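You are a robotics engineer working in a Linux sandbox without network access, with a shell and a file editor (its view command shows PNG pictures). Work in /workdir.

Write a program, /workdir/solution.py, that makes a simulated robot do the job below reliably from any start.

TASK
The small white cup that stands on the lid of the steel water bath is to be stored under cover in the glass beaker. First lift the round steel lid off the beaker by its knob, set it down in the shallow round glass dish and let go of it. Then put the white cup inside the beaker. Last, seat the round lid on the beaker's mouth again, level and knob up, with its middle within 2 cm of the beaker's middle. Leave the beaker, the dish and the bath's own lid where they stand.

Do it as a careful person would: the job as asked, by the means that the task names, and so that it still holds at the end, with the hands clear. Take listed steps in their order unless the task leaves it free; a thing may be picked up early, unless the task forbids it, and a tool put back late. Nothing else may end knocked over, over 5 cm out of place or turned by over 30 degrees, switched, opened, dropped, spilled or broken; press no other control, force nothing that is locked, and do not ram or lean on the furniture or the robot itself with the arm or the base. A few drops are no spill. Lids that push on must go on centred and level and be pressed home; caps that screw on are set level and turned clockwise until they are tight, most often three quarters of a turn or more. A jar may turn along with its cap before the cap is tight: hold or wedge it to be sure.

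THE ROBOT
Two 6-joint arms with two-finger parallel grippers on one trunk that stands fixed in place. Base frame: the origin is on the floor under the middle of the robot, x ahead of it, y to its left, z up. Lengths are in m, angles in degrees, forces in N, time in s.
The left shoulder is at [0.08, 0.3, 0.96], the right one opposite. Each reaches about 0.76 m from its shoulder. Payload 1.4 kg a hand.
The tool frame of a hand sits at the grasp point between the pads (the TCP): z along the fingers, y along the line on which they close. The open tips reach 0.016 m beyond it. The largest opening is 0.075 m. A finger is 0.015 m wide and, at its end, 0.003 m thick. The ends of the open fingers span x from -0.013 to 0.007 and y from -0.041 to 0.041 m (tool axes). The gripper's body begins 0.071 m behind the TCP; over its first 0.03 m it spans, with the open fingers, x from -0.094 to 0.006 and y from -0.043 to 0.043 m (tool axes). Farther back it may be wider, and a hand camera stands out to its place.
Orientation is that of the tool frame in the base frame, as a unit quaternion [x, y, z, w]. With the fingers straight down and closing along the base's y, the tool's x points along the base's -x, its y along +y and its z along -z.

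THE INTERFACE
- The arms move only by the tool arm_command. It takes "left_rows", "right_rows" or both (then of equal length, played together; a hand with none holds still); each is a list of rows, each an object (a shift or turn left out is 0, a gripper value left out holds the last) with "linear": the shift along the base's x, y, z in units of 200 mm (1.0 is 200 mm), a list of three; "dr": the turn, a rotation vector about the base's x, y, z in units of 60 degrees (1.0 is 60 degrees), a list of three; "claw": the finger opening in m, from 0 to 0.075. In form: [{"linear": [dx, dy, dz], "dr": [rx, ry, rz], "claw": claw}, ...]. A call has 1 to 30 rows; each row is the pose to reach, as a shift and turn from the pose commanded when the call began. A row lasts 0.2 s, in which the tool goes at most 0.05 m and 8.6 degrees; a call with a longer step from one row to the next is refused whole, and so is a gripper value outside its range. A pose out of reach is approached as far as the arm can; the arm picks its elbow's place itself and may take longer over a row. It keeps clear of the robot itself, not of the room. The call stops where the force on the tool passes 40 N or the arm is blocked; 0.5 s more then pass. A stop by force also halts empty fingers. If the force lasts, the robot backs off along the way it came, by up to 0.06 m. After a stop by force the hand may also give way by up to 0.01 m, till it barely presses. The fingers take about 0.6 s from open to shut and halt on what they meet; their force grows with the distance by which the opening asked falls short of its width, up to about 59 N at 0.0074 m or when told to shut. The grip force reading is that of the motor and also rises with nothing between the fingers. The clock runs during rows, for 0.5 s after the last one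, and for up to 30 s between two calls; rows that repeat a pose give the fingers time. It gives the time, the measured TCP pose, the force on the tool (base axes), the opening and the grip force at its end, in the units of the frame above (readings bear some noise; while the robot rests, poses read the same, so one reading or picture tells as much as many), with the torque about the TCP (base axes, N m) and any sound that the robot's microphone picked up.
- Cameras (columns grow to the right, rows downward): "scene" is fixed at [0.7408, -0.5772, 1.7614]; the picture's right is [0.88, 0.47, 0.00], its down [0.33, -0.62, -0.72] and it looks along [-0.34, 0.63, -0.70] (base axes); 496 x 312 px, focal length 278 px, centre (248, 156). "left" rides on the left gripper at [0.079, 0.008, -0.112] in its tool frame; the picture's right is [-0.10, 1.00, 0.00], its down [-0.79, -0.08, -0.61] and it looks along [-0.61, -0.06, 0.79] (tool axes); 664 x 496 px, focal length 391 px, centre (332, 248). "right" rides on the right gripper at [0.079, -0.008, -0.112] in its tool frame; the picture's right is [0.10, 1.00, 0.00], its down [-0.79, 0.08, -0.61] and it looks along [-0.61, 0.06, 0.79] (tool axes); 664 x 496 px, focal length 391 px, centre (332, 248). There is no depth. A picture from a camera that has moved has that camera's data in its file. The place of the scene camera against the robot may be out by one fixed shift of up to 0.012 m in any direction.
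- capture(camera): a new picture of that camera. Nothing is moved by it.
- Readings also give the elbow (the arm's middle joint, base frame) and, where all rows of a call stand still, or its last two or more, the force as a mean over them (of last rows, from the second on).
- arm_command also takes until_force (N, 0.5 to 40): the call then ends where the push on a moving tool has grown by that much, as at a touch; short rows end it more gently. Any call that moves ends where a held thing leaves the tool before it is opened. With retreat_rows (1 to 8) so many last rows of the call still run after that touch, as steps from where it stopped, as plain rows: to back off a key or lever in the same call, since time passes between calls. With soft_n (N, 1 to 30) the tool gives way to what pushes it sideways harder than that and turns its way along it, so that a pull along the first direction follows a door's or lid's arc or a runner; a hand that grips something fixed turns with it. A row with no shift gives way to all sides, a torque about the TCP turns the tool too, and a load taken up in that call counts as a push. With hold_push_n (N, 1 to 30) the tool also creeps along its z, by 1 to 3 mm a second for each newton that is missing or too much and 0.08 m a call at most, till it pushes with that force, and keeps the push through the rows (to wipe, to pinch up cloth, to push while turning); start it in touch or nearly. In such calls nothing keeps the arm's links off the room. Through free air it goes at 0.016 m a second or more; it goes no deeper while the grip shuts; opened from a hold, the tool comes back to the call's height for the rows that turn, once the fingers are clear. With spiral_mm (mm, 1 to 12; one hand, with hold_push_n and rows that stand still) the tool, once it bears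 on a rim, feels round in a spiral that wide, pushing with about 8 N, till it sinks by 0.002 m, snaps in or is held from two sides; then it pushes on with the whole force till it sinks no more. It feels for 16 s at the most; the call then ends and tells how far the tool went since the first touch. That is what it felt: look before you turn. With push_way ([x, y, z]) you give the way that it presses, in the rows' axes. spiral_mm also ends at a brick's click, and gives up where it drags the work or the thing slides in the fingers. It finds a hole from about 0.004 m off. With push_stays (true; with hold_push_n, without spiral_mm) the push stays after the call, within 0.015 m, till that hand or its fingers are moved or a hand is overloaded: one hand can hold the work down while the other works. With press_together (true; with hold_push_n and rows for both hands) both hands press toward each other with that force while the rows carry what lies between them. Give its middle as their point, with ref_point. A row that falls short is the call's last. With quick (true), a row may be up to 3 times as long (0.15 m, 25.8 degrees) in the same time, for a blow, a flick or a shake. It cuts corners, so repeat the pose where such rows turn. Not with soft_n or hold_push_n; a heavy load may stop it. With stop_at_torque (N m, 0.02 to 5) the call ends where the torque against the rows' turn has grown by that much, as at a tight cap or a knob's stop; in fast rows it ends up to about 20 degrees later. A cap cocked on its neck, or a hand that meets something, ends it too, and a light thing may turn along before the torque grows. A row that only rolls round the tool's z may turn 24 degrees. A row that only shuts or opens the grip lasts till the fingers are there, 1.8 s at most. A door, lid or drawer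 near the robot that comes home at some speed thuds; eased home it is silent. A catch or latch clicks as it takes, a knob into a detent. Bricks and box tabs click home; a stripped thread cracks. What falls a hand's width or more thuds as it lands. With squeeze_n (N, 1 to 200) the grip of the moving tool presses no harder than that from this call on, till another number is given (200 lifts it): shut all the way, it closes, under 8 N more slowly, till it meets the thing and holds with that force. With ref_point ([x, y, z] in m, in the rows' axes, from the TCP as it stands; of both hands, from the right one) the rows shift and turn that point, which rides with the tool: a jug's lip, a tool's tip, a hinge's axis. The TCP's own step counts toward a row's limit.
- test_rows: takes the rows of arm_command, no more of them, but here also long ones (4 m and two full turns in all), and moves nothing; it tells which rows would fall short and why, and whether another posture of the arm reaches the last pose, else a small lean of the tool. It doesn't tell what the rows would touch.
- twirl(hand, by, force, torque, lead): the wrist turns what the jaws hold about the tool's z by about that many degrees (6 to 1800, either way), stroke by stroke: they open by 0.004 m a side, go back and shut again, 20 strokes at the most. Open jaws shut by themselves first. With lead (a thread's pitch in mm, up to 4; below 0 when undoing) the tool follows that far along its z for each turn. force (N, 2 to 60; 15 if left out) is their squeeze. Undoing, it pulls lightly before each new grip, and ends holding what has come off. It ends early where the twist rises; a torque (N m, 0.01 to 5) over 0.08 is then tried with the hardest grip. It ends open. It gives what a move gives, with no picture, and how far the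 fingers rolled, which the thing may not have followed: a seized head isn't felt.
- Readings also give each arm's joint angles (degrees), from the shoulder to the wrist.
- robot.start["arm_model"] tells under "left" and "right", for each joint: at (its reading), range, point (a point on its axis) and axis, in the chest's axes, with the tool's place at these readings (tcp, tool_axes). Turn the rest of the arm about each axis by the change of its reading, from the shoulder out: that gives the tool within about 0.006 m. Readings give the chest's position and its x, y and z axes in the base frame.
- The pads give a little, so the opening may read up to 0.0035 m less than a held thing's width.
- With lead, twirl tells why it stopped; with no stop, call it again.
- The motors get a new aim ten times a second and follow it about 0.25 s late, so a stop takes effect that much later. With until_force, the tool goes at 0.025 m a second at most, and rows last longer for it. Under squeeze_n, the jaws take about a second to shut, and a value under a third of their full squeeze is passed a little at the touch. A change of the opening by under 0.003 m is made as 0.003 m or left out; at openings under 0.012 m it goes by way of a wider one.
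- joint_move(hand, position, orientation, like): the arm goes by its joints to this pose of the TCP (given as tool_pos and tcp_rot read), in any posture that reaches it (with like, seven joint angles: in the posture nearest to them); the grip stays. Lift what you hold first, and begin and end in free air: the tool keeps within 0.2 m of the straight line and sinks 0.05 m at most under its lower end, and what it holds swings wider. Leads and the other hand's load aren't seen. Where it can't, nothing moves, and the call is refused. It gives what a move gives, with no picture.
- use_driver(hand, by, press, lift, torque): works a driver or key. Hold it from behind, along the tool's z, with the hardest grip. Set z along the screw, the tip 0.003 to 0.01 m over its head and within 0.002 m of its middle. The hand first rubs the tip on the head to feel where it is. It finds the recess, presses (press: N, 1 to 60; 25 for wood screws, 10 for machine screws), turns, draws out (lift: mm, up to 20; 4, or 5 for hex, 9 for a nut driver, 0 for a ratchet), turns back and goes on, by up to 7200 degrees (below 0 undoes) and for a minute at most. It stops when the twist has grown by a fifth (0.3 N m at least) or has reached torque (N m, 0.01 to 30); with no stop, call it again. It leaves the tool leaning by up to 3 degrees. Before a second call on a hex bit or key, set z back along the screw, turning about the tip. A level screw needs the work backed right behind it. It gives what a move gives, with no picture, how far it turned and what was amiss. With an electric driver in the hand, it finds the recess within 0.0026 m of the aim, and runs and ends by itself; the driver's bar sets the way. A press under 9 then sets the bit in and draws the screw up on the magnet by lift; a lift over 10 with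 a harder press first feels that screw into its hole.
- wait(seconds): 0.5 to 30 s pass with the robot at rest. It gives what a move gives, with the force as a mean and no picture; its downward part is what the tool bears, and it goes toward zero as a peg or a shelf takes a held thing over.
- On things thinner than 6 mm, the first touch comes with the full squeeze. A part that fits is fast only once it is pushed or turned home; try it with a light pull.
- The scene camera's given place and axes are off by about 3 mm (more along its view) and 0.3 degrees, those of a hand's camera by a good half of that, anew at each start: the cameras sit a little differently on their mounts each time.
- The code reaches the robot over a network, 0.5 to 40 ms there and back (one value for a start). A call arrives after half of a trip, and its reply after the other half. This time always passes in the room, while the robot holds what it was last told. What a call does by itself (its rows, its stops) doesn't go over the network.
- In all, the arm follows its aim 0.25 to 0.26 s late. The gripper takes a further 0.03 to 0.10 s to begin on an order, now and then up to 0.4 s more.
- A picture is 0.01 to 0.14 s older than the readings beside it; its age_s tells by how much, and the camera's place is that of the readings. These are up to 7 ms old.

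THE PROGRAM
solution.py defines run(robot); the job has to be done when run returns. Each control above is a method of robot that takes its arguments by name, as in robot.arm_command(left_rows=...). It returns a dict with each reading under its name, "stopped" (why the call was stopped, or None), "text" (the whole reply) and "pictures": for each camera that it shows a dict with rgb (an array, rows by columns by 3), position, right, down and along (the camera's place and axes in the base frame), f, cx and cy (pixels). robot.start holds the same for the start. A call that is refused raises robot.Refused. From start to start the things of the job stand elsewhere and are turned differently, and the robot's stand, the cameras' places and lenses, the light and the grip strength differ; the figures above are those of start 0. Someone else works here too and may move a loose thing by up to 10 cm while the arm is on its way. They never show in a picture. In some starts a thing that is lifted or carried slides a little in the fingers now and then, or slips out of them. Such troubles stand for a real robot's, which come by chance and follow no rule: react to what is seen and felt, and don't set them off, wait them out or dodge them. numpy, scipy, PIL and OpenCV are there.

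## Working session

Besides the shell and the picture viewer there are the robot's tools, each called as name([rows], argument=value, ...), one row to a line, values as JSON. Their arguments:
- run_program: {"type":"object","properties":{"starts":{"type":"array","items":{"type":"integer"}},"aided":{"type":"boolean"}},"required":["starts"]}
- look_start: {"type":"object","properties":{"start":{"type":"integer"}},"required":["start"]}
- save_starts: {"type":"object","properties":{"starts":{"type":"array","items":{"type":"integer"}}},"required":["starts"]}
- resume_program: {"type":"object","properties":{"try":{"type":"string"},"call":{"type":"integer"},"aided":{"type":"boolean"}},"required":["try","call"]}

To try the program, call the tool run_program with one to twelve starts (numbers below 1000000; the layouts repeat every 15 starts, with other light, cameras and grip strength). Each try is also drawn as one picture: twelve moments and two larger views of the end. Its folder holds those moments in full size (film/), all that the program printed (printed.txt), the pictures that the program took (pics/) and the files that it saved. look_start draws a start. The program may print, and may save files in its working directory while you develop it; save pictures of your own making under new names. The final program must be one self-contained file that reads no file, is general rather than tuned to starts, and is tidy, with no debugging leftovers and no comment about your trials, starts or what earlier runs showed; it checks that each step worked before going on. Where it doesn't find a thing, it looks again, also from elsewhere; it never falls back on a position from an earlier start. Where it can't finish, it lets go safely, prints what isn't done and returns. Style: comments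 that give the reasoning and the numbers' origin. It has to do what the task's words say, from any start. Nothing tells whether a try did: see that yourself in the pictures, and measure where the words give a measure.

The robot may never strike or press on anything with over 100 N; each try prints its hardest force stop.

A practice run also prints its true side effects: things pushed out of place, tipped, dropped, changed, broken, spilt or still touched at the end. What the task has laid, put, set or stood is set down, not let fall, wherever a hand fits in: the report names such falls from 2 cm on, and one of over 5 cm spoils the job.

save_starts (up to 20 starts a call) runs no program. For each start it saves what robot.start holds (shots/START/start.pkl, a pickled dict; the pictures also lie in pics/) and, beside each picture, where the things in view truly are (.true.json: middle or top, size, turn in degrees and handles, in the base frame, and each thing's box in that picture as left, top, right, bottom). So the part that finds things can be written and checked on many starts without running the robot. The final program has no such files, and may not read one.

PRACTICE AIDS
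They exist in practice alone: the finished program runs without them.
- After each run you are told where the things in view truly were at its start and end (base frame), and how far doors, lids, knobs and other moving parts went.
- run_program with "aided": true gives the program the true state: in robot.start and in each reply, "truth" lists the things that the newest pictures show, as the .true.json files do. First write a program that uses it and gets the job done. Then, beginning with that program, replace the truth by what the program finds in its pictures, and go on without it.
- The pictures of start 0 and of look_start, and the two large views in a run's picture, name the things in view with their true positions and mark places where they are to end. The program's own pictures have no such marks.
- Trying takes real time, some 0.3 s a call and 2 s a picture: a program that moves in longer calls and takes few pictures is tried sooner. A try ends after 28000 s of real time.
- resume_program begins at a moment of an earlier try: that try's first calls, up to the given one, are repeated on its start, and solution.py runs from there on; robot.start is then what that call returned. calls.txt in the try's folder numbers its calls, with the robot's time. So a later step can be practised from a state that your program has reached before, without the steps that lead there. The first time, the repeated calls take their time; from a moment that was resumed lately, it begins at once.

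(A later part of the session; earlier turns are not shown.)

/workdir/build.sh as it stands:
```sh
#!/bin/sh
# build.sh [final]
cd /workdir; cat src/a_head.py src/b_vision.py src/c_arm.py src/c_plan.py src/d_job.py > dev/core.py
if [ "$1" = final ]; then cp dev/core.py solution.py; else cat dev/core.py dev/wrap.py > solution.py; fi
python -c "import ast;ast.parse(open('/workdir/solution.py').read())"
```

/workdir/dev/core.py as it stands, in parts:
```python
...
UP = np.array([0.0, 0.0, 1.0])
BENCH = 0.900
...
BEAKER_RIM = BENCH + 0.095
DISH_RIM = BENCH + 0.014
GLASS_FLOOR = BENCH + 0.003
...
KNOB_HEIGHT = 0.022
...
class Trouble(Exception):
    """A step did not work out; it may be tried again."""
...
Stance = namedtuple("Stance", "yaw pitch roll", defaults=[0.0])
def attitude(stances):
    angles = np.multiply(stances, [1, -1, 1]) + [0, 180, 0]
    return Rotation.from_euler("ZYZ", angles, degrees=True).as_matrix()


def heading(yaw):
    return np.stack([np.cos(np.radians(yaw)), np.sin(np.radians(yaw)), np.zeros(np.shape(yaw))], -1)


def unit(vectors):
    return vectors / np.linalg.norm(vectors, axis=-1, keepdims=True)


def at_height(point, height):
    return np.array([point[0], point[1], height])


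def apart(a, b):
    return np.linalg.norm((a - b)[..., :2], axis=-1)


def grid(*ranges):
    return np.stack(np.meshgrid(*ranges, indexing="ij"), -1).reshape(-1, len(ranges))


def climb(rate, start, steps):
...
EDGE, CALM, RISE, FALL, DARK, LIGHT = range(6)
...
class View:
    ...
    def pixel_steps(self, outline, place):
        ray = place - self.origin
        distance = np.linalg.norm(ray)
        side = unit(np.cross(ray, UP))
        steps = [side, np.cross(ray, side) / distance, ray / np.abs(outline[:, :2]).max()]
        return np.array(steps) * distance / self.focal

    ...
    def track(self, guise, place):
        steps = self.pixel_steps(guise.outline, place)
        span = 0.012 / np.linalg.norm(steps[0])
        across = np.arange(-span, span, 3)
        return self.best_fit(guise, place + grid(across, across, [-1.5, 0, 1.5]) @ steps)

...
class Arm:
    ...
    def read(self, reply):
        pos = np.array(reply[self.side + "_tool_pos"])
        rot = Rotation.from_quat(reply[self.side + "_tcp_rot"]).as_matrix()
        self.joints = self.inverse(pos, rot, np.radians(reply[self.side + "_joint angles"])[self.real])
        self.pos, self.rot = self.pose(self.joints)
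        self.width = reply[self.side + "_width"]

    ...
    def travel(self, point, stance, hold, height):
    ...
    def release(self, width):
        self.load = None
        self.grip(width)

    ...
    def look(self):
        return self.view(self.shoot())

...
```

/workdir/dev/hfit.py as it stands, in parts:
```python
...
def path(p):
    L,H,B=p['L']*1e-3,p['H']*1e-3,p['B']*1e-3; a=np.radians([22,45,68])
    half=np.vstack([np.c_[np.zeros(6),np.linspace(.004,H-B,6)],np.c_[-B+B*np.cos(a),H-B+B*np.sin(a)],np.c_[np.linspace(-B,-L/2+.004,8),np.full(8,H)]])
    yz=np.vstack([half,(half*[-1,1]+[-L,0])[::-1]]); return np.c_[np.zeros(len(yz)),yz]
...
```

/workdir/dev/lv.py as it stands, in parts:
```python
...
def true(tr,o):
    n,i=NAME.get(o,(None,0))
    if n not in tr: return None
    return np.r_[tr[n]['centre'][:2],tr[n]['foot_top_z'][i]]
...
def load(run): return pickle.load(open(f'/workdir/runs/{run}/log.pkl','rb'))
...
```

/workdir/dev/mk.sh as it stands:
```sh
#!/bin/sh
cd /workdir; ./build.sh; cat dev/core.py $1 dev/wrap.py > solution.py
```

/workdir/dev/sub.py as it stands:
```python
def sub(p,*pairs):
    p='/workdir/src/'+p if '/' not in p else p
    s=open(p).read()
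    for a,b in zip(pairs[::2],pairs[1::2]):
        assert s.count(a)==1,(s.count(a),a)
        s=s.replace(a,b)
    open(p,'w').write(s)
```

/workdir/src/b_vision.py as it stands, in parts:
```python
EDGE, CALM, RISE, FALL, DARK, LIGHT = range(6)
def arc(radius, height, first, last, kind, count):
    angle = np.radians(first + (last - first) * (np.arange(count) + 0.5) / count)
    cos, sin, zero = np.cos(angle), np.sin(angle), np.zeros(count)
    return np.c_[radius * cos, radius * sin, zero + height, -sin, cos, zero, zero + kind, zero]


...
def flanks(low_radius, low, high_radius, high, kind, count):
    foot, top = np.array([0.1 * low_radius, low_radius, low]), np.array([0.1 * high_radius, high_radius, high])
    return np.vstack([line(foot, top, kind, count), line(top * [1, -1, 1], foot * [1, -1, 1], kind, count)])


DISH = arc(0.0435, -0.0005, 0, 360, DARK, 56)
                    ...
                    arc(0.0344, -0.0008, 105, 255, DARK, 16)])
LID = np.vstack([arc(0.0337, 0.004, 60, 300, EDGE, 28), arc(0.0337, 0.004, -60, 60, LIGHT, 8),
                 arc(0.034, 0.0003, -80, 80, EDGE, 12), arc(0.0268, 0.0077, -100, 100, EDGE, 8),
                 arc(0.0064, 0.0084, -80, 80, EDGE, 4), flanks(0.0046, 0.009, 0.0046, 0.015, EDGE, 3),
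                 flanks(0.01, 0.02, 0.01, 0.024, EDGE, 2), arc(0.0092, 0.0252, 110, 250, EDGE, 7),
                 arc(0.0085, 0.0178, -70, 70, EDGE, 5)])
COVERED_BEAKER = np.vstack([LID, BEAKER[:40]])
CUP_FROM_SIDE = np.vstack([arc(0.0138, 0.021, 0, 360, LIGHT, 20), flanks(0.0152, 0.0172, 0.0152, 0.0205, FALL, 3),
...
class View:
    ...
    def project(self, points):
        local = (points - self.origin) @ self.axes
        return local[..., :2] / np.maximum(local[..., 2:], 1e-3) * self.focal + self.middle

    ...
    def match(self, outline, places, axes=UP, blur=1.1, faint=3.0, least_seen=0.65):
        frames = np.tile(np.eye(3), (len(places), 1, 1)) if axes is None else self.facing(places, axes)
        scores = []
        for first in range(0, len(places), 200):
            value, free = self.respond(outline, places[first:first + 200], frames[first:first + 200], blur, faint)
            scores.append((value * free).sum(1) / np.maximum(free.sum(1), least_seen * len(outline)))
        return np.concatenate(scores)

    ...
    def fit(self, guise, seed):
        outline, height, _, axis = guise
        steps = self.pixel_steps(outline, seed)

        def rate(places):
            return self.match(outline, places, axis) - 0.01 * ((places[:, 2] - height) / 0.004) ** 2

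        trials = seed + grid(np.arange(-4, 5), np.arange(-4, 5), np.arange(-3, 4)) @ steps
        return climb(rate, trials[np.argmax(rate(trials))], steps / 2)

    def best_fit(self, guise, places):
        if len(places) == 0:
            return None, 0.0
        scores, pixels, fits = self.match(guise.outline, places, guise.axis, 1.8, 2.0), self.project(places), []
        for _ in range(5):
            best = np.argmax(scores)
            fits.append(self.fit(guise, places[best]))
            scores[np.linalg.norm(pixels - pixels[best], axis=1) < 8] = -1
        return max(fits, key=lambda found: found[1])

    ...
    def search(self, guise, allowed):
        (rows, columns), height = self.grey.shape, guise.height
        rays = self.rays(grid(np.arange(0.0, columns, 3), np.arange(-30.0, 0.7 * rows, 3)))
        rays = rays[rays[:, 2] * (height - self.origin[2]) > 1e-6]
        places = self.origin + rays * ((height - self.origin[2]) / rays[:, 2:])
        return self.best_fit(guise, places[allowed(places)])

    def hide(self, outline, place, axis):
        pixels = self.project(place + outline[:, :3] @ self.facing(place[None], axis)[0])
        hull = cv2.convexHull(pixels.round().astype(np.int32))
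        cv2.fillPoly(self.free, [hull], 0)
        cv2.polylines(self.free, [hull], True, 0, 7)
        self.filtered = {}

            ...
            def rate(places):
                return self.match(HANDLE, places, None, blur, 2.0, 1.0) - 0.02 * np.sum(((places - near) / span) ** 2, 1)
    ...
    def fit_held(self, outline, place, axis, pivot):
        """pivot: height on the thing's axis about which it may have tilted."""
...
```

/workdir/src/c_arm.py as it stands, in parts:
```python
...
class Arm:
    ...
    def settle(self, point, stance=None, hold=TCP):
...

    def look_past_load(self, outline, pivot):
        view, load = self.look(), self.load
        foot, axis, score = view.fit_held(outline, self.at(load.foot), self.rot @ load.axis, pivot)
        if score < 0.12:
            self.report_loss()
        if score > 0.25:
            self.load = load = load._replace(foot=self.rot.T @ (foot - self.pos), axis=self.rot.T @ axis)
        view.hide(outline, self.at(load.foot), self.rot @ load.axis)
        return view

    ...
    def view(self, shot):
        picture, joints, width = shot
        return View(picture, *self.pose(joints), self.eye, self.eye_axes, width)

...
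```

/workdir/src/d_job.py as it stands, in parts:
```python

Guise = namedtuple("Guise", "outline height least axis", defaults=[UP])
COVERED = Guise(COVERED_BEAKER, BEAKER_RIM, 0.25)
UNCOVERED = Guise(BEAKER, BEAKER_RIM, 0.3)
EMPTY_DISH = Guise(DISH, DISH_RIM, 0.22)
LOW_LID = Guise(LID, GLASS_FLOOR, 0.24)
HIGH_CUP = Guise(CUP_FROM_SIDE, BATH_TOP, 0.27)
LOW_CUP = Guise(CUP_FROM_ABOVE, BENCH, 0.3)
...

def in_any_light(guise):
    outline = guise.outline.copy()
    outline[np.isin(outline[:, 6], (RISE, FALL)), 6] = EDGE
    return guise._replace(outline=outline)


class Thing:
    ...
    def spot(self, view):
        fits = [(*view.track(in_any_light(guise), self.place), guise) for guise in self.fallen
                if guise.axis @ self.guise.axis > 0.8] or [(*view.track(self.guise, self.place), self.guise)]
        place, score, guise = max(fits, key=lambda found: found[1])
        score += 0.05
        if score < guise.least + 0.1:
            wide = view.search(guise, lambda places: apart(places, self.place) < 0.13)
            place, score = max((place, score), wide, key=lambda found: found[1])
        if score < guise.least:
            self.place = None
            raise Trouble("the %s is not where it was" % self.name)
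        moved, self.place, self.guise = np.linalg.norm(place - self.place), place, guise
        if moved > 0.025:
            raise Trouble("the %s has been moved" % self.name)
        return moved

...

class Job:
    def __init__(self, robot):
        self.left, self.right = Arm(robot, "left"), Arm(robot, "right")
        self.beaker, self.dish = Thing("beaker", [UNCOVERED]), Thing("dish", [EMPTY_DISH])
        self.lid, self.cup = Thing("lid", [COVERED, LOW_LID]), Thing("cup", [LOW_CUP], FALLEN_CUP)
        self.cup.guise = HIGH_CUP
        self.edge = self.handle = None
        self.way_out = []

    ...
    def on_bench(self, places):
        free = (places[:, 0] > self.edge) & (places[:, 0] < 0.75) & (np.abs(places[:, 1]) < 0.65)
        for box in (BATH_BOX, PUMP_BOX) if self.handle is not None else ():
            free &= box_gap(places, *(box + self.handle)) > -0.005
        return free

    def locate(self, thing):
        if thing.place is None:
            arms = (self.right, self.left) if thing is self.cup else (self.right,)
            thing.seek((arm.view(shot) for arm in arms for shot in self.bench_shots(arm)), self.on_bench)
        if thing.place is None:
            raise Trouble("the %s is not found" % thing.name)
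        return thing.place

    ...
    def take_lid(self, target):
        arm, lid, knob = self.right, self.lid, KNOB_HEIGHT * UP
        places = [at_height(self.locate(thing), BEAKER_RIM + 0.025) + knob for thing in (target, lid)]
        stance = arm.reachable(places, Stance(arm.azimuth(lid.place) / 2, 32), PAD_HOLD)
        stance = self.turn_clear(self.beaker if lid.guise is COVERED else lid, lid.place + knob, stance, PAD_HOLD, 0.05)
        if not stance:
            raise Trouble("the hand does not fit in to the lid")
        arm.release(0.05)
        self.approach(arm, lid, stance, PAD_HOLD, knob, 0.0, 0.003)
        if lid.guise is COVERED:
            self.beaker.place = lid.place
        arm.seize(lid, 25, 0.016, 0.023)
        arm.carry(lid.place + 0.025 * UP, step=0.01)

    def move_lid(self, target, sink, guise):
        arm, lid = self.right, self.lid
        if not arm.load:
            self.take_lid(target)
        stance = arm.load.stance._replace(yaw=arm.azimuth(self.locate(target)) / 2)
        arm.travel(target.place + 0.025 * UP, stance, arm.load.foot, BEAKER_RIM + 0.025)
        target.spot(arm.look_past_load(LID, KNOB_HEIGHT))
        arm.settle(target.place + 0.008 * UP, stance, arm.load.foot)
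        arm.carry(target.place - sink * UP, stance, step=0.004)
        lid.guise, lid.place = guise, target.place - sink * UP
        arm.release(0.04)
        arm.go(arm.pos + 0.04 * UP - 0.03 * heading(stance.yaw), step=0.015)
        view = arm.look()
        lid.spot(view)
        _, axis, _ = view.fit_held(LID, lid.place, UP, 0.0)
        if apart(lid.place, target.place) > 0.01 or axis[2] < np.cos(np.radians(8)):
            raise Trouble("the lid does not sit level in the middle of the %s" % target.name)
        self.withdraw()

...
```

```bash
cd /workdir && python - <<'E'
exec(open('dev/sub.py').read())
sub('b_vision.py','''        outline, height, _, axis = guise
''','''        outline, height, _, axis, blur = guise
''','''self.match(outline, places, axis) - 0.01''','''self.match(outline, places, axis, blur) - 0.01''',
'''        scores, pixels, fits = self.match(guise.outline, places, guise.axis, 1.8, 2.0), self.project(places), []
''','''        scores = self.match(guise.outline, places, guise.axis, 1.64 * guise.blur, 2.0)
        pixels, fits = self.project(places), []
''')
sub('d_job.py','''"outline height least axis", defaults=[UP])''','''"outline height least axis blur", defaults=[UP, 1.1])''',
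'''Guise(DISH, DISH_RIM, 0.22)''','''Guise(DISH, DISH_RIM, 0.22, blur=1.8)''')
E
./build.sh; cat > dev/t16.py <<'E'
import sys,glob,time; sys.path.insert(0,'/workdir/dev')
from lv import *
for f in sorted(glob.glob('/workdir/runs/018_*')+glob.glob('/workdir/runs/02[23]_*'))[int(sys.argv[1])::2]:
    L=load(f.split('/')[-1]); o=[]
    class J: handle=None
    J.edge=float([e for e in L if e[0]=='note' and e[2].startswith('edge')][0][2].split()[1])
    for ve in [e for e in L if e[0]=='view' and e[5]<20][-5:][::-1]+[L[e[1]] for e in L if e[0]=='track' and e[2]=='DISH'][:1]:
        v=View(*ve[2]); t=true(ve[3],'DISH')
        h=[x for x in L if x[0]=='fit_held' and x[1]==ve[1]]
        if h: v.hide(LID,*h[0][4][:2])
        p,s=v.search(EMPTY_DISH,lambda p:Job.on_bench(J,p)); o.append('%.2f'%s+(' X  ' if apart(p,t)>.03 else ' %+.0f'%((p-t)[2]*1e3)).ljust(4))
    print(f.split('/')[-1].ljust(12),' | '.join(o))
E
python dev/t16.py 0 > dev/g0.txt & python dev/t16.py 1 > dev/g1.txt; wait; cat dev/g0.txt dev/g1.txt
```

```text
018_start19  0.53 -6  | -0.02 X   | 0.00 X   | 0.12 X   | 0.64 -4  | 0.55 -2 
018_start35  0.53 -5  | -0.01 X   | -0.01 X   | 0.11 X   | 0.63 -5  | 0.55 -2 
018_start58  0.73 -3  | 0.70 -4  | 0.53 -5  | 0.01 X   | 0.32 -1  | 0.51 -1 
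022_start11  0.03 X   | 0.71 -4  | -0.00 X   | 0.02 X   | 0.27 -2  | 0.51 -2 
022_start3   0.59 -3  | 0.59 -5  | 0.60 -5  | 0.39 +0  | 0.01 X   | 0.56 -1 
023_start11  0.04 X   | 0.69 -3  | -0.00 X   | 0.03 X   | 0.26 -1  | 0.52 -1 
023_start4   0.52 -9  | 0.00 X   | -0.01 X   | -0.00 X   | 0.65 -4  | 0.49 -1 
018_start27  0.04 X   | 0.69 -3  | 0.10 X   | 0.14 X   | 0.37 -3  | 0.57 -1 
018_start57  0.03 X   | 0.70 -3  | 0.09 X   | 0.07 X   | 0.35 -3  | 0.55 -2 
018_start59  0.64 -1  | 0.71 -3  | 0.01 X   | 0.22 X   | 0.46 -4  | 0.50 -1 
022_start2   0.67 -4  | 0.66 -5  | 0.62 -4  | 0.10 X   | 0.03 +0  | 0.54 -1 
022_start4   0.52 -7  | -0.01 X   | -0.01 X   | 0.01 X   | 0.65 -4  | 0.50 -1 
023_start13  0.72 -6  | 0.66 -5  | 0.54 -7  | 0.06 X   | 0.30 -1  | 0.55 -2 
```

```bash
cd /workdir && sed -i 's/Guise(DISH, DISH_RIM, 0.22, blur=1.8)/Guise(DISH, DISH_RIM, 0.3, blur=1.8)/' src/d_job.py && ./build.sh; cat > dev/t17.py <<'E'
import sys,glob,time; sys.path.insert(0,'/workdir/dev')
from lv import *
res={}
for f in sorted(glob.glob('/workdir/runs/018_*')+glob.glob('/workdir/runs/02[023]_*'))[int(sys.argv[1])::2]:
    try: L=load(f.split('/')[-1])
    except Exception: continue
    cnt={}
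    for ve in [e for e in L if e[0]=='view' and 'calibrate' not in e[4]]:
        if 'lab beaker' not in ve[3] or any(x[0]=='fit_held' and x[1]==ve[1] and 'look_past' in x[5] for x in L): continue
        v=View(*ve[2]); b=true(ve[3],'BEAKER'); l=true(ve[3],'LID'); cov=apart(b,l)<.02
        for what,t,gs in (('beaker',b,(COVERED,Guise(LID,BEAKER_RIM,.2),UNCOVERED)),('dish',at_height(true(ve[3],'DISH'),GLASS_FLOOR),(LOW_LID,))):
            uv=v.project(t)
            if not(20<uv[0]<644 and 20<uv[1]<400) or not v.free[int(uv[1]),int(uv[0])]: continue
            key=(what,'lid on beaker' if cov else 'lid off','near' if np.linalg.norm(v.origin-t)<.24 else 'far'); cnt[key]=cnt.get(key,0)+1
            if cnt[key]<=4: res.setdefault(key,[]).append([v.track(g,t)[1] for g in gs])
pickle.dump(res,open('/workdir/dev/r%s.pkl'%sys.argv[1],'wb'))
E
python dev/t17.py 0 & python dev/t17.py 1; wait; python - <<'E'
import pickle,numpy as np
a,b=[pickle.load(open(f'/workdir/dev/r{i}.pkl','rb')) for i in (0,1)]
for k in sorted({*a,*b}):
    r=np.array(a.get(k,[])+b.get(k,[])); print(k,len(r),np.quantile(r,[0,.1,.5,.9,1],axis=0).T.round(2).tolist())
E
```

```text
('beaker', 'lid off', 'far') 26 [[-0.05, 0.11, 0.29, 0.36, 0.41], [0.0, 0.13, 0.26, 0.33, 0.37], [-0.1, 0.11, 0.42, 0.58, 0.65]]
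('beaker', 'lid off', 'near') 10 [[0.34, 0.38, 0.43, 0.45, 0.46], [0.34, 0.36, 0.4, 0.42, 0.43], [0.38, 0.53, 0.59, 0.65, 0.68]]
('beaker', 'lid on beaker', 'far') 46 [[0.25, 0.29, 0.35, 0.45, 0.5], [0.3, 0.32, 0.35, 0.42, 0.46], [0.12, 0.14, 0.25, 0.39, 0.43]]
('beaker', 'lid on beaker', 'near') 36 [[0.31, 0.34, 0.43, 0.5, 0.53], [0.28, 0.34, 0.39, 0.44, 0.46], [0.22, 0.25, 0.35, 0.45, 0.52]]
('dish', 'lid off', 'far') 26 [[0.19, 0.25, 0.37, 0.42, 0.45]]
('dish', 'lid off', 'near') 33 [[0.28, 0.32, 0.37, 0.41, 0.45]]
('dish', 'lid on beaker', 'far') 35 [[0.14, 0.14, 0.17, 0.19, 0.21]]
```

```bash
cd /workdir && cat > dev/t17.py <<'E'
import sys,glob,time; sys.path.insert(0,'/workdir/dev')
from lv import *
res={}
KNOB=LID[56:]; K2=np.vstack([LID[48:]])
for f in sorted(glob.glob('/workdir/runs/018_*')+glob.glob('/workdir/runs/02[023]_*'))[int(sys.argv[1])::2]:
    try: L=load(f.split('/')[-1])
    except Exception: continue
    cnt={}
    for ve in [e for e in L if e[0]=='view' and 'calibrate' not in e[4]]:
        if 'lab beaker' not in ve[3] or any(x[0]=='fit_held' and x[1]==ve[1] and 'look_past' in x[5] for x in L): continue
        v=View(*ve[2]); b=true(ve[3],'BEAKER'); l=true(ve[3],'LID'); cov=apart(b,l)<.02
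        for what,t,g in (('beaker',b,COVERED),('dish',at_height(true(ve[3],'DISH'),GLASS_FLOOR),LOW_LID)):
            uv=v.project(t+.02*UP)
            if not(20<uv[0]<644 and 20<uv[1]<400) or not v.free[int(uv[1]),int(uv[0])]: continue
            key=(what,'lid on beaker' if cov else 'lid off','near' if np.linalg.norm(v.origin-t)<.24 else 'far'); cnt[key]=cnt.get(key,0)+1
            if cnt[key]>4: continue
            p,s=v.track(g,t)
            if s<.18: continue
            near=p+grid([-1,0,1],[-2,-1,0,1,2],[0])@v.pixel_steps(LID,p)
            res.setdefault(key,[]).append([v.match(KNOB,p[None])[0],v.match(KNOB,near).max(),v.match(KNOB,near,faint=12.).max(),v.match(KNOB,p[None],faint=12.)[0]])
pickle.dump(res,open('/workdir/dev/r%s.pkl'%sys.argv[1],'wb'))
E
cat > dev/rq.py <<'E'
import pickle,numpy as np
a,b=[pickle.load(open(f'/workdir/dev/r{i}.pkl','rb')) for i in (0,1)]
for k in sorted({*a,*b}):
    r=np.array(a.get(k,[])+b.get(k,[])); print(k,len(r),np.quantile(r,[0,.5,1],axis=0).T.round(2).tolist())
E
python dev/t17.py 0 & python dev/t17.py 1; wait; python dev/rq.py
```

```text
('beaker', 'lid off', 'far') 19 [[-0.06, -0.01, 0.13], [-0.01, 0.04, 0.22], [-0.01, 0.01, 0.11], [-0.03, -0.0, 0.06]]
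('beaker', 'lid off', 'near') 7 [[-0.02, 0.0, 0.06], [-0.02, 0.03, 0.08], [-0.01, 0.01, 0.03], [-0.01, 0.0, 0.02]]
('beaker', 'lid on beaker', 'far') 48 [[0.15, 0.25, 0.38], [0.15, 0.27, 0.38], [0.1, 0.18, 0.26], [0.08, 0.16, 0.26]]
('beaker', 'lid on beaker', 'near') 36 [[0.09, 0.34, 0.46], [0.25, 0.35, 0.47], [0.15, 0.22, 0.33], [0.06, 0.21, 0.32]]
('dish', 'lid off', 'far') 26 [[0.1, 0.25, 0.47], [0.15, 0.27, 0.47], [0.08, 0.18, 0.36], [0.07, 0.16, 0.36]]
('dish', 'lid off', 'near') 33 [[0.19, 0.31, 0.41], [0.2, 0.31, 0.41], [0.13, 0.21, 0.27], [0.12, 0.21, 0.27]]
('dish', 'lid on beaker', 'far') 7 [[0.05, 0.12, 0.12], [0.07, 0.12, 0.12], [0.03, 0.05, 0.07], [0.02, 0.05, 0.07]]
```

```bash
cd /workdir && python - <<'E'
exec(open('dev/sub.py').read())
sub('b_vision.py','''LID = np.vstack([arc(0.0337, 0.004, 60, 300, EDGE, 28), arc(0.0337, 0.004, -60, 60, LIGHT, 8),
                 arc(0.034, 0.0003, -80, 80, EDGE, 12), arc(0.0268, 0.0077, -100, 100, EDGE, 8),
                 arc(0.0064, 0.0084, -80, 80, EDGE, 4), flanks(0.0046, 0.009, 0.0046, 0.015, EDGE, 3),
                 flanks(0.01, 0.02, 0.01, 0.024, EDGE, 2), arc(0.0092, 0.0252, 110, 250, EDGE, 7),
                 arc(0.0085, 0.0178, -70, 70, EDGE, 5)])
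''','''KNOB = np.vstack([arc(0.0064, 0.0084, -80, 80, EDGE, 4), flanks(0.0046, 0.009, 0.0046, 0.015, EDGE, 3),
                  flanks(0.01, 0.02, 0.01, 0.024, EDGE, 2), arc(0.0092, 0.0252, 110, 250, EDGE, 7),
                  arc(0.0085, 0.0178, -70, 70, EDGE, 5)])
LID = np.vstack([arc(0.0337, 0.004, 60, 300, EDGE, 28), arc(0.0337, 0.004, -60, 60, LIGHT, 8),
                 arc(0.034, 0.0003, -80, 80, EDGE, 12), arc(0.0268, 0.0077, -100, 100, EDGE, 8), KNOB])
''','''        outline, height, _, axis, blur = guise
''','''        outline, height, _, axis, blur, mark = guise
''','''        return climb(rate, trials[np.argmax(rate(trials))], steps / 2)

    def best_fit''','''        place, score = climb(rate, trials[np.argmax(rate(trials))], steps / 2)
        if mark is not None:
            around = place + grid([-1, 0, 1], np.arange(-2, 3), [0]) @ steps
            score = min(score, 2.5 * self.match(mark, around, axis, faint=12.0).max())
        return place, score

    def best_fit''')
sub('d_job.py','''"outline height least axis blur", defaults=[UP, 1.1])''','''"outline height least axis blur mark", defaults=[UP, 1.1, None])''',
'''Guise(COVERED_BEAKER, BEAKER_RIM, 0.25)''','''Guise(COVERED_BEAKER, BEAKER_RIM, 0.24, mark=KNOB)''',
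'''LOW_LID = Guise(LID, GLASS_FLOOR, 0.24)
''','''LOW_LID = Guise(LID, GLASS_FLOOR, 0.24, mark=KNOB)
TILTED_LID = [Guise(LID, height, 0.27, unit(UP + 0.2 * heading(yaw)), mark=KNOB)
              for height in (BENCH + 0.009, BEAKER_RIM + 0.004) for yaw in range(0, 360, 30)]
''',
'''        fits = [(*view.track(in_any_light(guise), self.place), guise) for guise in self.fallen
                if guise.axis @ self.guise.axis > 0.8] or [(*view.track(self.guise, self.place), self.guise)]
        place, score, guise = max(fits, key=lambda found: found[1])
''','''        def alike(guises):
            return [guise for guise in guises
                    if guise.axis @ self.guise.axis > 0.8 and abs(guise.height - self.guise.height) < 0.02]

        fits = [(*view.track(guise, self.place), guise) for guise in alike([self.guise, *self.usual])[:2]]
        fits += [(*view.track(in_any_light(guise), self.place), guise) for guise in alike(self.fallen)]
        place, score, guise = max(fits, key=lambda found: found[1] - found[2].least)
''',
'''Thing("lid", [COVERED, LOW_LID])''','''Thing("lid", [COVERED, LOW_LID], TILTED_LID)''',
'''        arm, lid, knob = self.right, self.lid, KNOB_HEIGHT * UP
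        places = [at_height(self.locate(thing), BEAKER_RIM + 0.025) + knob for thing in (target, lid)]
''','''        arm, lid = self.right, self.lid
        places = [at_height(self.locate(thing), BEAKER_RIM + 0.025 + KNOB_HEIGHT) for thing in (target, lid)]
        knob, on_beaker = KNOB_HEIGHT * lid.guise.axis, lid.place[2] > BEAKER_RIM - 0.03
''',
'''self.beaker if lid.guise is COVERED else lid''','''self.beaker if on_beaker else lid''',
'''        arm.settle(target.place + 0.008 * UP, stance, arm.load.foot)
''','''        stance = arm.levelled(stance)
        arm.settle(target.place + 0.008 * UP, stance, arm.load.foot)
''',
'''fit_held(LID, lid.place, UP, 0.0)''','''fit_held(LID, lid.place, lid.guise.axis, 0.0)''')
sub('c_arm.py','''    def look_past_load''','''    def levelled(self, stance):
        x, y, z = self.load.axis
        if attitude(stance)[2] @ self.load.axis > np.cos(np.radians(6)):
            return stance
        return Stance(stance.yaw, *np.degrees([np.arccos(-z), np.arctan2(y, -x)]))

    def look_past_load''')
E
grep -n "def spot" -A24 src/d_job.py
```

```text
30:    def spot(self, view):
31-        def alike(guises):
32-            return [guise for guise in guises
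33-                    if guise.axis @ self.guise.axis > 0.8 and abs(guise.height - self.guise.height) < 0.02]
34-
35-        fits = [(*view.track(guise, self.place), guise) for guise in alike([self.guise, *self.usual])[:2]]
36-        fits += [(*view.track(in_any_light(guise), self.place), guise) for guise in alike(self.fallen)]
37-        place, score, guise = max(fits, key=lambda found: found[1] - found[2].least)
38-        score += 0.05
39-        if score < guise.least + 0.1:
40-            wide = view.search(guise, lambda places: apart(places, self.place) < 0.13)
41-            place, score = max((place, score), wide, key=lambda found: found[1])
42-        if score < guise.least:
43-            self.place = None
44-            raise Trouble("the %s is not where it was" % self.name)
45-        moved, self.place, self.guise = np.linalg.norm(place - self.place), place, guise
46-        if moved > 0.025:
47-            raise Trouble("the %s has been moved" % self.name)
48-        return moved
49-
50-    def seek(self, views, allowed):
51-        best = 0.0
52-        for guises, same_views in zip((self.usual, self.fallen), tee(views)):
53-            for view in same_views:
54-                for guise in guises:
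```

```bash
cd /workdir && python - <<'E'
exec(open('dev/sub.py').read())
sub('d_job.py','alike([self.guise, *self.usual])[:2]]','alike(self.usual) or [self.guise]]')
E
cat > dev/x9.py <<'E'
_real=run
def run(robot):
    tl=Job.take_lid; todo={'dish':['near','rim','mid'],'beaker':['off']}
    def drop(job,target):
        tl(job,target); arm=job.right
        if not todo[target.name]: return
        how=todo[target.name].pop(0); rng=np.random.default_rng(int(job.lid.place[0]*1e6)); d=heading(rng.uniform(0,360))
        b,s=job.beaker.place,job.dish.place
        p={'near':b+.022*UP+.009*d,'rim':s+.025*UP+.03*d,'mid':at_height((b+s)/2,BEAKER_RIM+.025),'off':b+.025*UP+.014*d}[how]
        arm.travel(p,arm.stance,arm.load.foot,BEAKER_RIM+.025); arm.release(.05); arm.look(); t=_TRUTH['plug']
        print(how,t['centre'],t['tilt']); job.lid.place=None
        raise Trouble('dropped for the test')
    Job.take_lid=drop; Job.stow_cup=lambda job:None
    _real(robot)
E
dev/mk.sh dev/x9.py
```

```text
(no output)
```

run_program(starts=[0,6,9,12], aided=true)

```text
start 0: the program ran to its end; ended at 253 s after 158 calls; force stops 0; side effects: none; picture: runs/024_start0/film.png
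truly, at the start (base frame, m): plug middle [0.593, -0.172, 1.008], turned -115.0 degrees; petri dish middle [0.447, -0.264, 0.907], turned 127.0 degrees; small white cup middle [0.619, 0.335, 1.198], turned -90.0 degrees; lab beaker middle [0.594, -0.17, 0.947], turned -115.0 degrees; air pump middle [0.483, 0.504, 0.949], turned -15.0 degrees; outer rig lead middle [0.384, 0.697, 0.781]
truly, at the end (base frame, m): plug middle [0.578, -0.187, 1.008], turned -113.0 degrees; petri dish middle [0.447, -0.264, 0.907], turned 127.0 degrees; small white cup middle [0.619, 0.335, 1.198], turned -90.0 degrees; lab beaker middle [0.594, -0.171, 0.947], turned -115.0 degrees; air pump middle [0.483, 0.504, 0.949], turned -15.0 degrees; steel bath lid middle [0.615, 0.16, 1.207], turned -90.0 degrees; rotameter valve middle [0.61, 0.403, 1.288], turned to 0.0 degrees (shut 0.0, open 270.0)
truly, parts that move: rotameter valve turns from 0 (shut) to 270 (open) degrees: 0 at the start, 0 to 0 on the way, 0 at the end; air pump knob turns from 0 (shut) to 270 (open) degrees: 0 at the start, 0 to 0 on the way, 0 at the end; centre boss thumb screw turns from 0 (shut) to 180 (open) degrees: -0 at the start, -0 to -0 on the way, -0 at the end; upper boss thumb screw turns from 0 (shut) to 180 (open) degrees: -0 at the start, -0 to -0 on the way, -0 at the end; lower boss thumb screw turns from 0 (shut) to 180 (open) degrees: -0 at the start, -0 to -0 on the way, -0 at the end; lower boss wing screw turns from 0 (shut) to 180 (open) degrees: 0 at the start, 0 to 0 on the way, 0 at the end; upper boss wing screw turns from 0 (shut) to 180 (open) degrees: 0 at the start, 0 to 0 on the way, 0 at the end; centre boss wing screw turns from 0 (shut) to 180 (open) degrees: 0 at the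 start, 0 to 0 on the way, 0 at the end
near [0.599, -0.171, 1.008] 0
Trouble: dropped for the test.
rim [0.452, -0.289, 0.927] 0
Trouble: dropped for the test.
mid [0.533, -0.221, 0.913] 0
Trouble: dropped for the test.
Trouble: the lid has been moved.
off [0.578, -0.187, 1.008] 0
Trouble: dropped for the test.
Trouble: the hand does not fit in to the lid.
Trouble: the hand does not fit in to the lid.
Trouble: the hand does not fit in to the lid.
Trouble: the hand does not fit in to the lid.
Not done: seat the lid on the beaker.

start 6: the program ran to its end; ended at 246 s after 182 calls; force stops 0; side effects: none; picture: runs/024_start6/film.png
truly, at the start (base frame, m): plug middle [0.454, -0.244, 1.008], turned 62.0 degrees; petri dish middle [0.596, -0.353, 0.907], turned -56.0 degrees; small white cup middle [0.619, 0.335, 1.198], turned -90.0 degrees; lab beaker middle [0.453, -0.246, 0.947], turned 63.0 degrees; air pump middle [0.483, 0.504, 0.949], turned -15.0 degrees; air pump knob middle [0.468, 0.503, 1.004], turned to 0.0 degrees (shut 0.0, open 270.0)
truly, at the end (base frame, m): plug middle [0.452, -0.247, 1.008], turned -1.0 degrees; petri dish middle [0.595, -0.355, 0.907], turned -57.0 degrees; small white cup middle [0.619, 0.335, 1.198], turned -90.0 degrees; lab beaker middle [0.453, -0.246, 0.947], turned 63.0 degrees; air pump knob middle [0.468, 0.503, 1.004], turned to 0.0 degrees (shut 0.0, open 270.0); air pump middle [0.483, 0.504, 0.949], turned -15.0 degrees; steel bath lid middle [0.615, 0.16, 1.207], turned -90.0 degrees; rotameter valve middle [0.61, 0.403, 1.288], turned to 0.0 degrees (shut 0.0, open 270.0)
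truly, parts that move: air pump knob turns from 0 (shut) to 270 (open) degrees: 0 at the start, 0 to 0 on the way, 0 at the end; rotameter valve turns from 0 (shut) to 270 (open) degrees: 0 at the start, 0 to 0 on the way, 0 at the end; upper boss thumb screw turns from 0 (shut) to 180 (open) degrees: -0 at the start, -0 to -0 on the way, -0 at the end; centre boss thumb screw turns from 0 (shut) to 180 (open) degrees: -0 at the start, -0 to -0 on the way, -0 at the end; upper boss wing screw turns from 0 (shut) to 180 (open) degrees: 0 at the start, 0 to 0 on the way, 0 at the end; lower boss thumb screw turns from 0 (shut) to 180 (open) degrees: -0 at the start, -0 to -0 on the way, -0 at the end; lower boss wing screw turns from 0 (shut) to 180 (open) degrees: 0 at the start, 0 to 0 on the way, 0 at the end; warming bath switch turns from -10 (shut) to 10 (open) degrees: 10 at the start, 10 to 10 on the way, 10 at the end
near [0.44, -0.246, 1.008] 0
Trouble: dropped for the test.
rim [0.572, -0.327, 0.927] 0
Trouble: dropped for the test.
mid [0.521, -0.302, 0.913] 0
Trouble: dropped for the test.
off [0.429, -0.253, 1.008] 0
Trouble: dropped for the test.
Done: the cup is under cover.

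start 9: the program ran to its end; ended at 511 s after 239 calls; force stops 0; side effects: none; picture: runs/024_start9/film.png
truly, at the start (base frame, m): plug middle [0.504, -0.114, 1.008], turned 4.0 degrees; petri dish middle [0.384, -0.216, 0.907], turned -41.0 degrees; small white cup middle [0.569, 0.385, 1.198], turned -90.0 degrees; lab beaker middle [0.502, -0.114, 0.947], turned 4.0 degrees; steel bath lid middle [0.565, 0.21, 1.207], turned -90.0 degrees; air pump middle [0.433, 0.554, 0.949], turned -15.0 degrees; rotameter valve middle [0.56, 0.453, 1.288], turned to 0.0 degrees (shut 0.0, open 270.0)
truly, at the end (base frame, m): plug middle [0.486, -0.113, 1.008], turned -3.0 degrees; petri dish middle [0.384, -0.216, 0.907], turned -41.0 degrees; small white cup middle [0.569, 0.385, 1.198], turned -90.0 degrees; lab beaker middle [0.502, -0.114, 0.947], turned 4.0 degrees; steel bath lid middle [0.565, 0.21, 1.207], turned -90.0 degrees; rotameter valve middle [0.56, 0.453, 1.288], turned to 0.0 degrees (shut 0.0, open 270.0); air pump middle [0.433, 0.554, 0.949], turned -15.0 degrees
truly, parts that move: rotameter valve turns from 0 (shut) to 270 (open) degrees: 0 at the start, 0 to 0 on the way, 0 at the end; lower boss thumb screw turns from 0 (shut) to 180 (open) degrees: -0 at the start, -0 to -0 on the way, -0 at the end; air pump knob turns from 0 (shut) to 270 (open) degrees: 0 at the start, 0 to 0 on the way, 0 at the end; warming bath switch turns from -10 (shut) to 10 (open) degrees: 10 at the start, 10 to 10 on the way, 10 at the end; centre boss thumb screw turns from 0 (shut) to 180 (open) degrees: -0 at the start, -0 to -0 on the way, -0 at the end; lower boss wing screw turns from 0 (shut) to 180 (open) degrees: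 0 at the start, 0 to 0 on the way, 0 at the end; warming bath temperature knob turns from 0 (shut) to 270 (open) degrees: 98 at the start, 98 to 98 on the way, 98 at the end; upper boss thumb screw turns from 0 (shut) to 180 (open) degrees: -0 at the start, -0 to -0 on the way, -0 at the end
near [0.505, -0.123, 1.008] 0
Trouble: dropped for the test.
Trouble: the lid is not found.
rim [0.384, -0.248, 0.927] 0
Trouble: dropped for the test.
mid [0.444, -0.166, 0.913] 0
Trouble: dropped for the test.
off [0.486, -0.113, 1.008] 0
Trouble: dropped for the test.
Trouble: the lid is not where it was.
Trouble: the lid is not where it was.
Trouble: the lid is not where it was.
Trouble: the lid is not where it was.
Not done: seat the lid on the beaker.

start 12: the program ran to its end; ended at 431 s after 249 calls; force stops 0; side effects: none; picture: runs/024_start12/film.png
truly, at the start (base frame, m): plug middle [0.525, -0.3, 1.008], turned 124.0 degrees; petri dish middle [0.429, -0.439, 0.907], turned 119.0 degrees; lab beaker middle [0.526, -0.301, 0.947], turned 124.0 degrees; air pump knob middle [0.418, 0.453, 1.004], turned to 0.0 degrees (shut 0.0, open 270.0); air pump middle [0.433, 0.454, 0.949], turned -15.0 degrees; steel bath lid middle [0.565, 0.11, 1.207], turned -90.0 degrees; beige supply hose middle [0.7, 0.437, 1.125]; outer rig lead middle [0.334, 0.647, 0.781]; beige pump hose middle [0.611, 0.587, 0.913]
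truly, at the end (base frame, m): plug middle [0.544, -0.3, 1.008], turned 92.0 degrees; petri dish middle [0.429, -0.438, 0.907], turned 119.0 degrees; small white cup middle [0.569, 0.285, 1.198], turned -90.0 degrees; lab beaker middle [0.528, -0.3, 0.947], turned 126.0 degrees; air pump middle [0.433, 0.454, 0.949], turned -15.0 degrees; rotameter valve middle [0.56, 0.353, 1.288], turned to 0.0 degrees (shut 0.0, open 270.0); steel bath lid middle [0.565, 0.11, 1.207], turned -90.0 degrees; lower boss thumb screw middle [0.652, 0.438, 1.114], turned to -0.0 degrees (shut 0.0, open 180.0); centre boss thumb screw middle [0.652, 0.438, 1.226], turned to -0.0 degrees (shut 0.0, open 180.0); lower boss wing screw middle [0.673, 0.435, 1.151], turned to 0.0 degrees (shut 0.0, open 180.0)
truly, parts that move: air pump knob turns from 0 (shut) to 270 (open) degrees: 0 at the start, 0 to 0 on the way, 0 at the end; rotameter valve turns from 0 (shut) to 270 (open) degrees: 0 at the start, 0 to 0 on the way, 0 at the end; centre boss thumb screw turns from 0 (shut) to 180 (open) degrees: -0 at the start, -0 to -0 on the way, -0 at the end; upper boss thumb screw turns from 0 (shut) to 180 (open) degrees: -0 at the start, -0 to -0 on the way, -0 at the end; upper boss wing screw turns from 0 (shut) to 180 (open) degrees: 0 at the start, 0 to 0 on the way, 0 at the end; lower boss wing screw turns from 0 (shut) to 180 (open) degrees: 0 at the start, 0 to 0 on the way, 0 at the end; centre boss wing screw turns from 0 (shut) to 180 (open) degrees: 0 at the start, 0 to 0 on the way, 0 at the end; warming bath switch turns from -10 (shut) to 10 (open) degrees: 10 at the start, 10 to 10 on the way, 10 at the end
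near [0.517, -0.295, 1.008] 0
Trouble: dropped for the test.
Trouble: the lid is not where it was.
rim [0.421, -0.413, 0.927] 0
Trouble: dropped for the test.
mid [0.479, -0.369, 0.913] 0
Trouble: dropped for the test.
off [0.539, -0.305, 1.008] 0
Trouble: dropped for the test.
Trouble: the fingers have missed the lid.
Trouble: the fingers have missed the lid.
Trouble: the fingers have missed the lid.
Trouble: the fingers have missed the lid.
Not done: seat the lid on the beaker.
```

```bash
cd /workdir && cat > dev/t17.py <<'E'
import sys,glob,time; sys.path.insert(0,'/workdir/dev')
from lv import *
res={}
HL=Guise(LID,BEAKER_RIM,.24,mark=KNOB)
for f in sorted(glob.glob('/workdir/runs/018_*')+glob.glob('/workdir/runs/02[0234]_*'))[int(sys.argv[1])::2]:
    try: L=load(f.split('/')[-1])
    except Exception: continue
    cnt={}
    for ve in [e for e in L if e[0]=='view' and 'calibrate' not in e[4]]:
        if 'lab beaker' not in ve[3] or any(x[0]=='fit_held' and x[1]==ve[1] and 'look_past' in x[5] for x in L): continue
        v=View(*ve[2]); b=true(ve[3],'BEAKER'); t=true(ve[3],'LID')
        if abs(t[2]-b[2])>.003: continue
        uv=v.project(t+.02*UP)
        if not(20<uv[0]<644 and 20<uv[1]<400) or not v.free[int(uv[1]),int(uv[0])]: continue
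        key=('centred' if apart(b,t)<.004 else 'off','near' if np.linalg.norm(v.origin-t)<.24 else 'far'); cnt[key]=cnt.get(key,0)+1
        if cnt[key]>5: continue
        (p,s),(q,r)=v.track(COVERED,t),v.track(HL,t)
        res.setdefault(key,[]).append([s,r,*(p-t)[[0,2]]*1e3,*(q-t)[[0,2]]*1e3])
pickle.dump(res,open('/workdir/dev/r%s.pkl'%sys.argv[1],'wb'))
E
python dev/t17.py 0 & python dev/t17.py 1; wait; python dev/rq.py;  python dev/lv.py 024_start12 | grep -v "search\|handle" | tail -8 | cut -c1-130; python dev/lv.py 024_start0 | grep -v "search\|handle" | tail -12 | cut -c1-130
```

```text
('centred', 'far') 61 [[0.09, 0.34, 0.48], [0.18, 0.35, 0.47], [-2.68, 1.76, 13.35], [-3.73, -0.07, 3.63], [-11.64, -1.53, 8.15], [-3.78, 1.51, 7.14]]
('centred', 'near') 44 [[0.31, 0.42, 0.53], [0.28, 0.39, 0.46], [-1.8, 1.42, 6.54], [-2.34, 0.58, 2.12], [-7.28, 1.87, 8.03], [-2.15, 0.45, 5.4]]
('off', 'far') 16 [[0.13, 0.21, 0.33], [0.29, 0.36, 0.47], [-4.13, 8.49, 17.86], [-9.11, -2.46, 2.72], [0.98, 3.52, 10.16], [-3.27, -1.12, 0.72]]
('off', 'near') 20 [[0.18, 0.24, 0.36], [0.35, 0.42, 0.46], [-4.59, 7.26, 9.96], [-4.37, -1.34, 3.82], [-0.87, 2.64, 4.7], [-2.14, 0.02, 2.17]]
420s #243 track LID 0.25 err [-21.1,3.7,7.2] chg [-2.5,-0.1,2.0]
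420s #243 track LID 0.19 err [-16.9,4.9,1.9] chg [1.7,1.0,-3.3]
420s #243 track LID 0.21 err [-13.0,0.4,1.0] chg [5.6,-3.4,-4.2]
420s #243 track LID 0.19 err [-26.3,6.2,5.0] chg [-7.6,2.4,-0.2]
420s #243 track LID 0.18 err [-19.5,4.5,-3.3] chg [-0.9,0.7,-8.5]
423s #244 right claw 0.0 -> 0.0 10.4
425s #245 right claw 0.0508 -> 0.0505 0.0
425s #245 TROUBLE the fingers have missed the lid seize<take_lid<drop
184s #131 track LID 0.19 err [3.8,1.3,-1.7] chg [-0.8,1.3,-0.1]
188s #132 right claw 0.0 -> 0.0195 21.9
196s #137 right claw 0.05 -> 0.0505 0.1
196s #138 TROUBLE dropped for the test drop<move_lid<cover
217s #155 choose right None take_lid
217s #155 TROUBLE the hand does not fit in to the lid take_lid<drop<move_lid
217s #155 choose right None take_lid
217s #155 TROUBLE the hand does not fit in to the lid take_lid<drop<move_lid
217s #155 choose right None take_lid
217s #155 TROUBLE the hand does not fit in to the lid take_lid<drop<move_lid
217s #155 choose right None take_lid
217s #155 TROUBLE the hand does not fit in to the lid take_lid<drop<move_lid
```

```bash
cd /workdir && python dev/lv.py 024_start0 197 217 | grep "search" | awk '$5>0.2' | cut -c1-130 | head; python dev/lv.py 024_start9 50 130 | grep "search" | awk '$5>0.2' | cut -c1-130 | head -8; python - <<'E'
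import sys,glob; sys.path.insert(0,'/workdir/dev')
from lv import *
o=[]
for f in sorted(glob.glob('/workdir/runs/018_*')+glob.glob('/workdir/runs/02[0234]_*')):
    try: L=load(f.split('/')[-1])
    except Exception: continue
    for e in L:
        if e[0]=='track' and e[2] in('BEAKER','DISH'): tp=e[4][0]
        if e[0]=='fit_held' and e[5].startswith('move_lid'):
            tr=L[e[1]][3]; t=true(tr,'LID'); c=true(tr,'BEAKER' if t[2]>.95 else 'DISH')
            o.append('%s true %.0f spot %.0f held %.0f tilt %.0f'%('B' if t[2]>.95 else 'D',apart(t,c)*1e3,apart(e[3][0],tp)*1e3,apart(e[4][0],tp)*1e3,np.degrees(np.arccos(e[4][1][2]))))
print(' | '.join(sorted(o)))
E
```

```text
199s #141 search COVERED 0.23 err [13.6,3.2,-3.0]
67s #49 search LID 0.23 err [112.4,67.0,-88.7]
67s #49 search LID 0.26 err [-5.8,-8.0,4.7]
67s #49 search LID 0.22 err [-19.5,-12.6,12.0]
67s #49 search LID 0.23 err [-12.6,-11.0,6.2]
67s #49 search LID 0.25 err [-11.2,-11.1,8.7]
67s #49 search LID 0.24 err [-0.8,-8.0,4.4]
67s #49 search LID 0.26 err [1.6,-5.9,4.3]
67s #49 search LID 0.26 err [0.8,-6.3,2.2]
B true 1 spot 1 held 1 tilt 2 | B true 1 spot 1 held 3 tilt 1 | B true 1 spot 1 held 3 tilt 3 | B true 1 spot 2 held 2 tilt 2 | B true 2 spot 0 held 1 tilt 1 | B true 2 spot 1 held 1 tilt 0 | B true 3 spot 1 held 1 tilt 0 | B true 3 spot 1 held 2 tilt 0 | B true 3 spot 2 held 5 tilt 2 | B true 4 spot 1 held 3 tilt 2 | B true 4 spot 1 held 3 tilt 3 | D true 0 spot 2 held 2 tilt 0 | D true 0 spot 2 held 2 tilt 0 | D true 0 spot 2 held 3 tilt 2 | D true 0 spot 3 held 3 tilt 0 | D true 1 spot 1 held 0 tilt 1 | D true 1 spot 1 held 0 tilt 1 | D true 1 spot 1 held 1 tilt 0 | D true 1 spot 1 held 1 tilt 2 | D true 1 spot 1 held 2 tilt 2 | D true 1 spot 2 held 2 tilt 1 | D true 1 spot 2 held 3 tilt 1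 | D true 1 spot 2 held 3 tilt 2 | D true 1 spot 3 held 1 tilt 4 | D true 2 spot 2 held 2 tilt 0 | D true 2 spot 3 held 3 tilt 1 | D true 3 spot 3 held 2 tilt 1 | D true 3 spot 4 held 4 tilt 1
```

```bash
cd /workdir && python - <<'E'
import re
s=open('src/d_job.py').read()
a=s.index('    def spot(self, view):'); b=s.index('class Job:')
s=s[:a]+'''    def spot(self, view):
        def tracked(guise, outline):
            place, score = view.track(guise._replace(outline=outline), self.place)
            return score + 0.05 - guise.least, place, guise

        def alike(guises):
            return [guise for guise in guises
                    if guise.axis @ self.guise.axis > 0.8 and abs(guise.height - self.guise.height) < 0.02]

        fits = [tracked(self.guise, self.guise.outline)]
        if fits[0][0] < 0.1:
            fits += [tracked(guise, guise.outline) for guise in alike(self.usual)]
            fits += [tracked(guise, in_any_light(guise.outline)) for guise in alike(self.fallen)]
            place, score = view.search(self.guise, lambda places: apart(places, self.place) < 0.13)
            fits.append((score - self.guise.least, place, self.guise))
        margin, place, guise = max(fits, key=lambda found: found[0])
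        if margin < 0:
            self.place = None
            raise Trouble("the %s is not where it was" % self.name)
        moved, self.place, self.guise = np.linalg.norm(place - self.place), place, guise
        if moved > 0.025:
            raise Trouble("the %s has been moved" % self.name)
        return moved

    def seek(self, views, allowed):
        best = 0.0
        for guises, same_views in zip((self.usual, self.fallen), tee(views)):
            for view in same_views:
                for guise in guises:
                    place, score = view.search(guise, allowed)
                    if score - guise.least > best:
                        best, self.guise, self.place = score - guise.least, guise, place
                if best > 0.1:
                    return


'''+s[b:]
open('src/d_job.py','w').write(s)
exec(open('dev/sub.py').read())
sub('d_job.py','''def in_any_light(guise):
    outline = guise.outline.copy()
    outline[np.isin(outline[:, 6], (RISE, FALL)), 6] = EDGE
    return guise._replace(outline=outline)
''','''def in_any_light(outline):
    outline = outline.copy()
    outline[np.isin(outline[:, 6], (RISE, FALL)), 6] = EDGE
    return outline
''','''TILTED_LID = [Guise(LID, height, 0.27, unit(UP + 0.2 * heading(yaw)), mark=KNOB)
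              for height in (BENCH + 0.009, BEAKER_RIM + 0.004) for yaw in range(0, 360, 30)]
''','''OFF_CENTRE_LID = Guise(LID, BEAKER_RIM, 0.31, mark=KNOB)
FALLEN_LID = [LOW_LID, Guise(LID, DISH_RIM, 0.28, mark=KNOB)] + [
    Guise(LID, BENCH + 0.009, 0.3, unit(UP + 0.2 * heading(yaw)), mark=KNOB) for yaw in range(0, 360, 45)]
''','''Thing("lid", [COVERED, LOW_LID], TILTED_LID)''','''Thing("lid", [COVERED, OFF_CENTRE_LID], FALLEN_LID)''',
'''        _, axis, _ = view.fit_held(LID, lid.place, lid.guise.axis, 0.0)
        if apart(lid.place, target.place)''','''        middle, axis, _ = view.fit_held(LID, lid.place, lid.guise.axis, 0.0)
        if apart(middle, target.place)''')
E
sed -i "s/'rim':s+.025\*UP+.03\*d/'rim':s+.025*UP+rng.uniform(.015,.03)*d/" dev/x9.py; dev/mk.sh dev/x9.py
```

```text
(no output)
```

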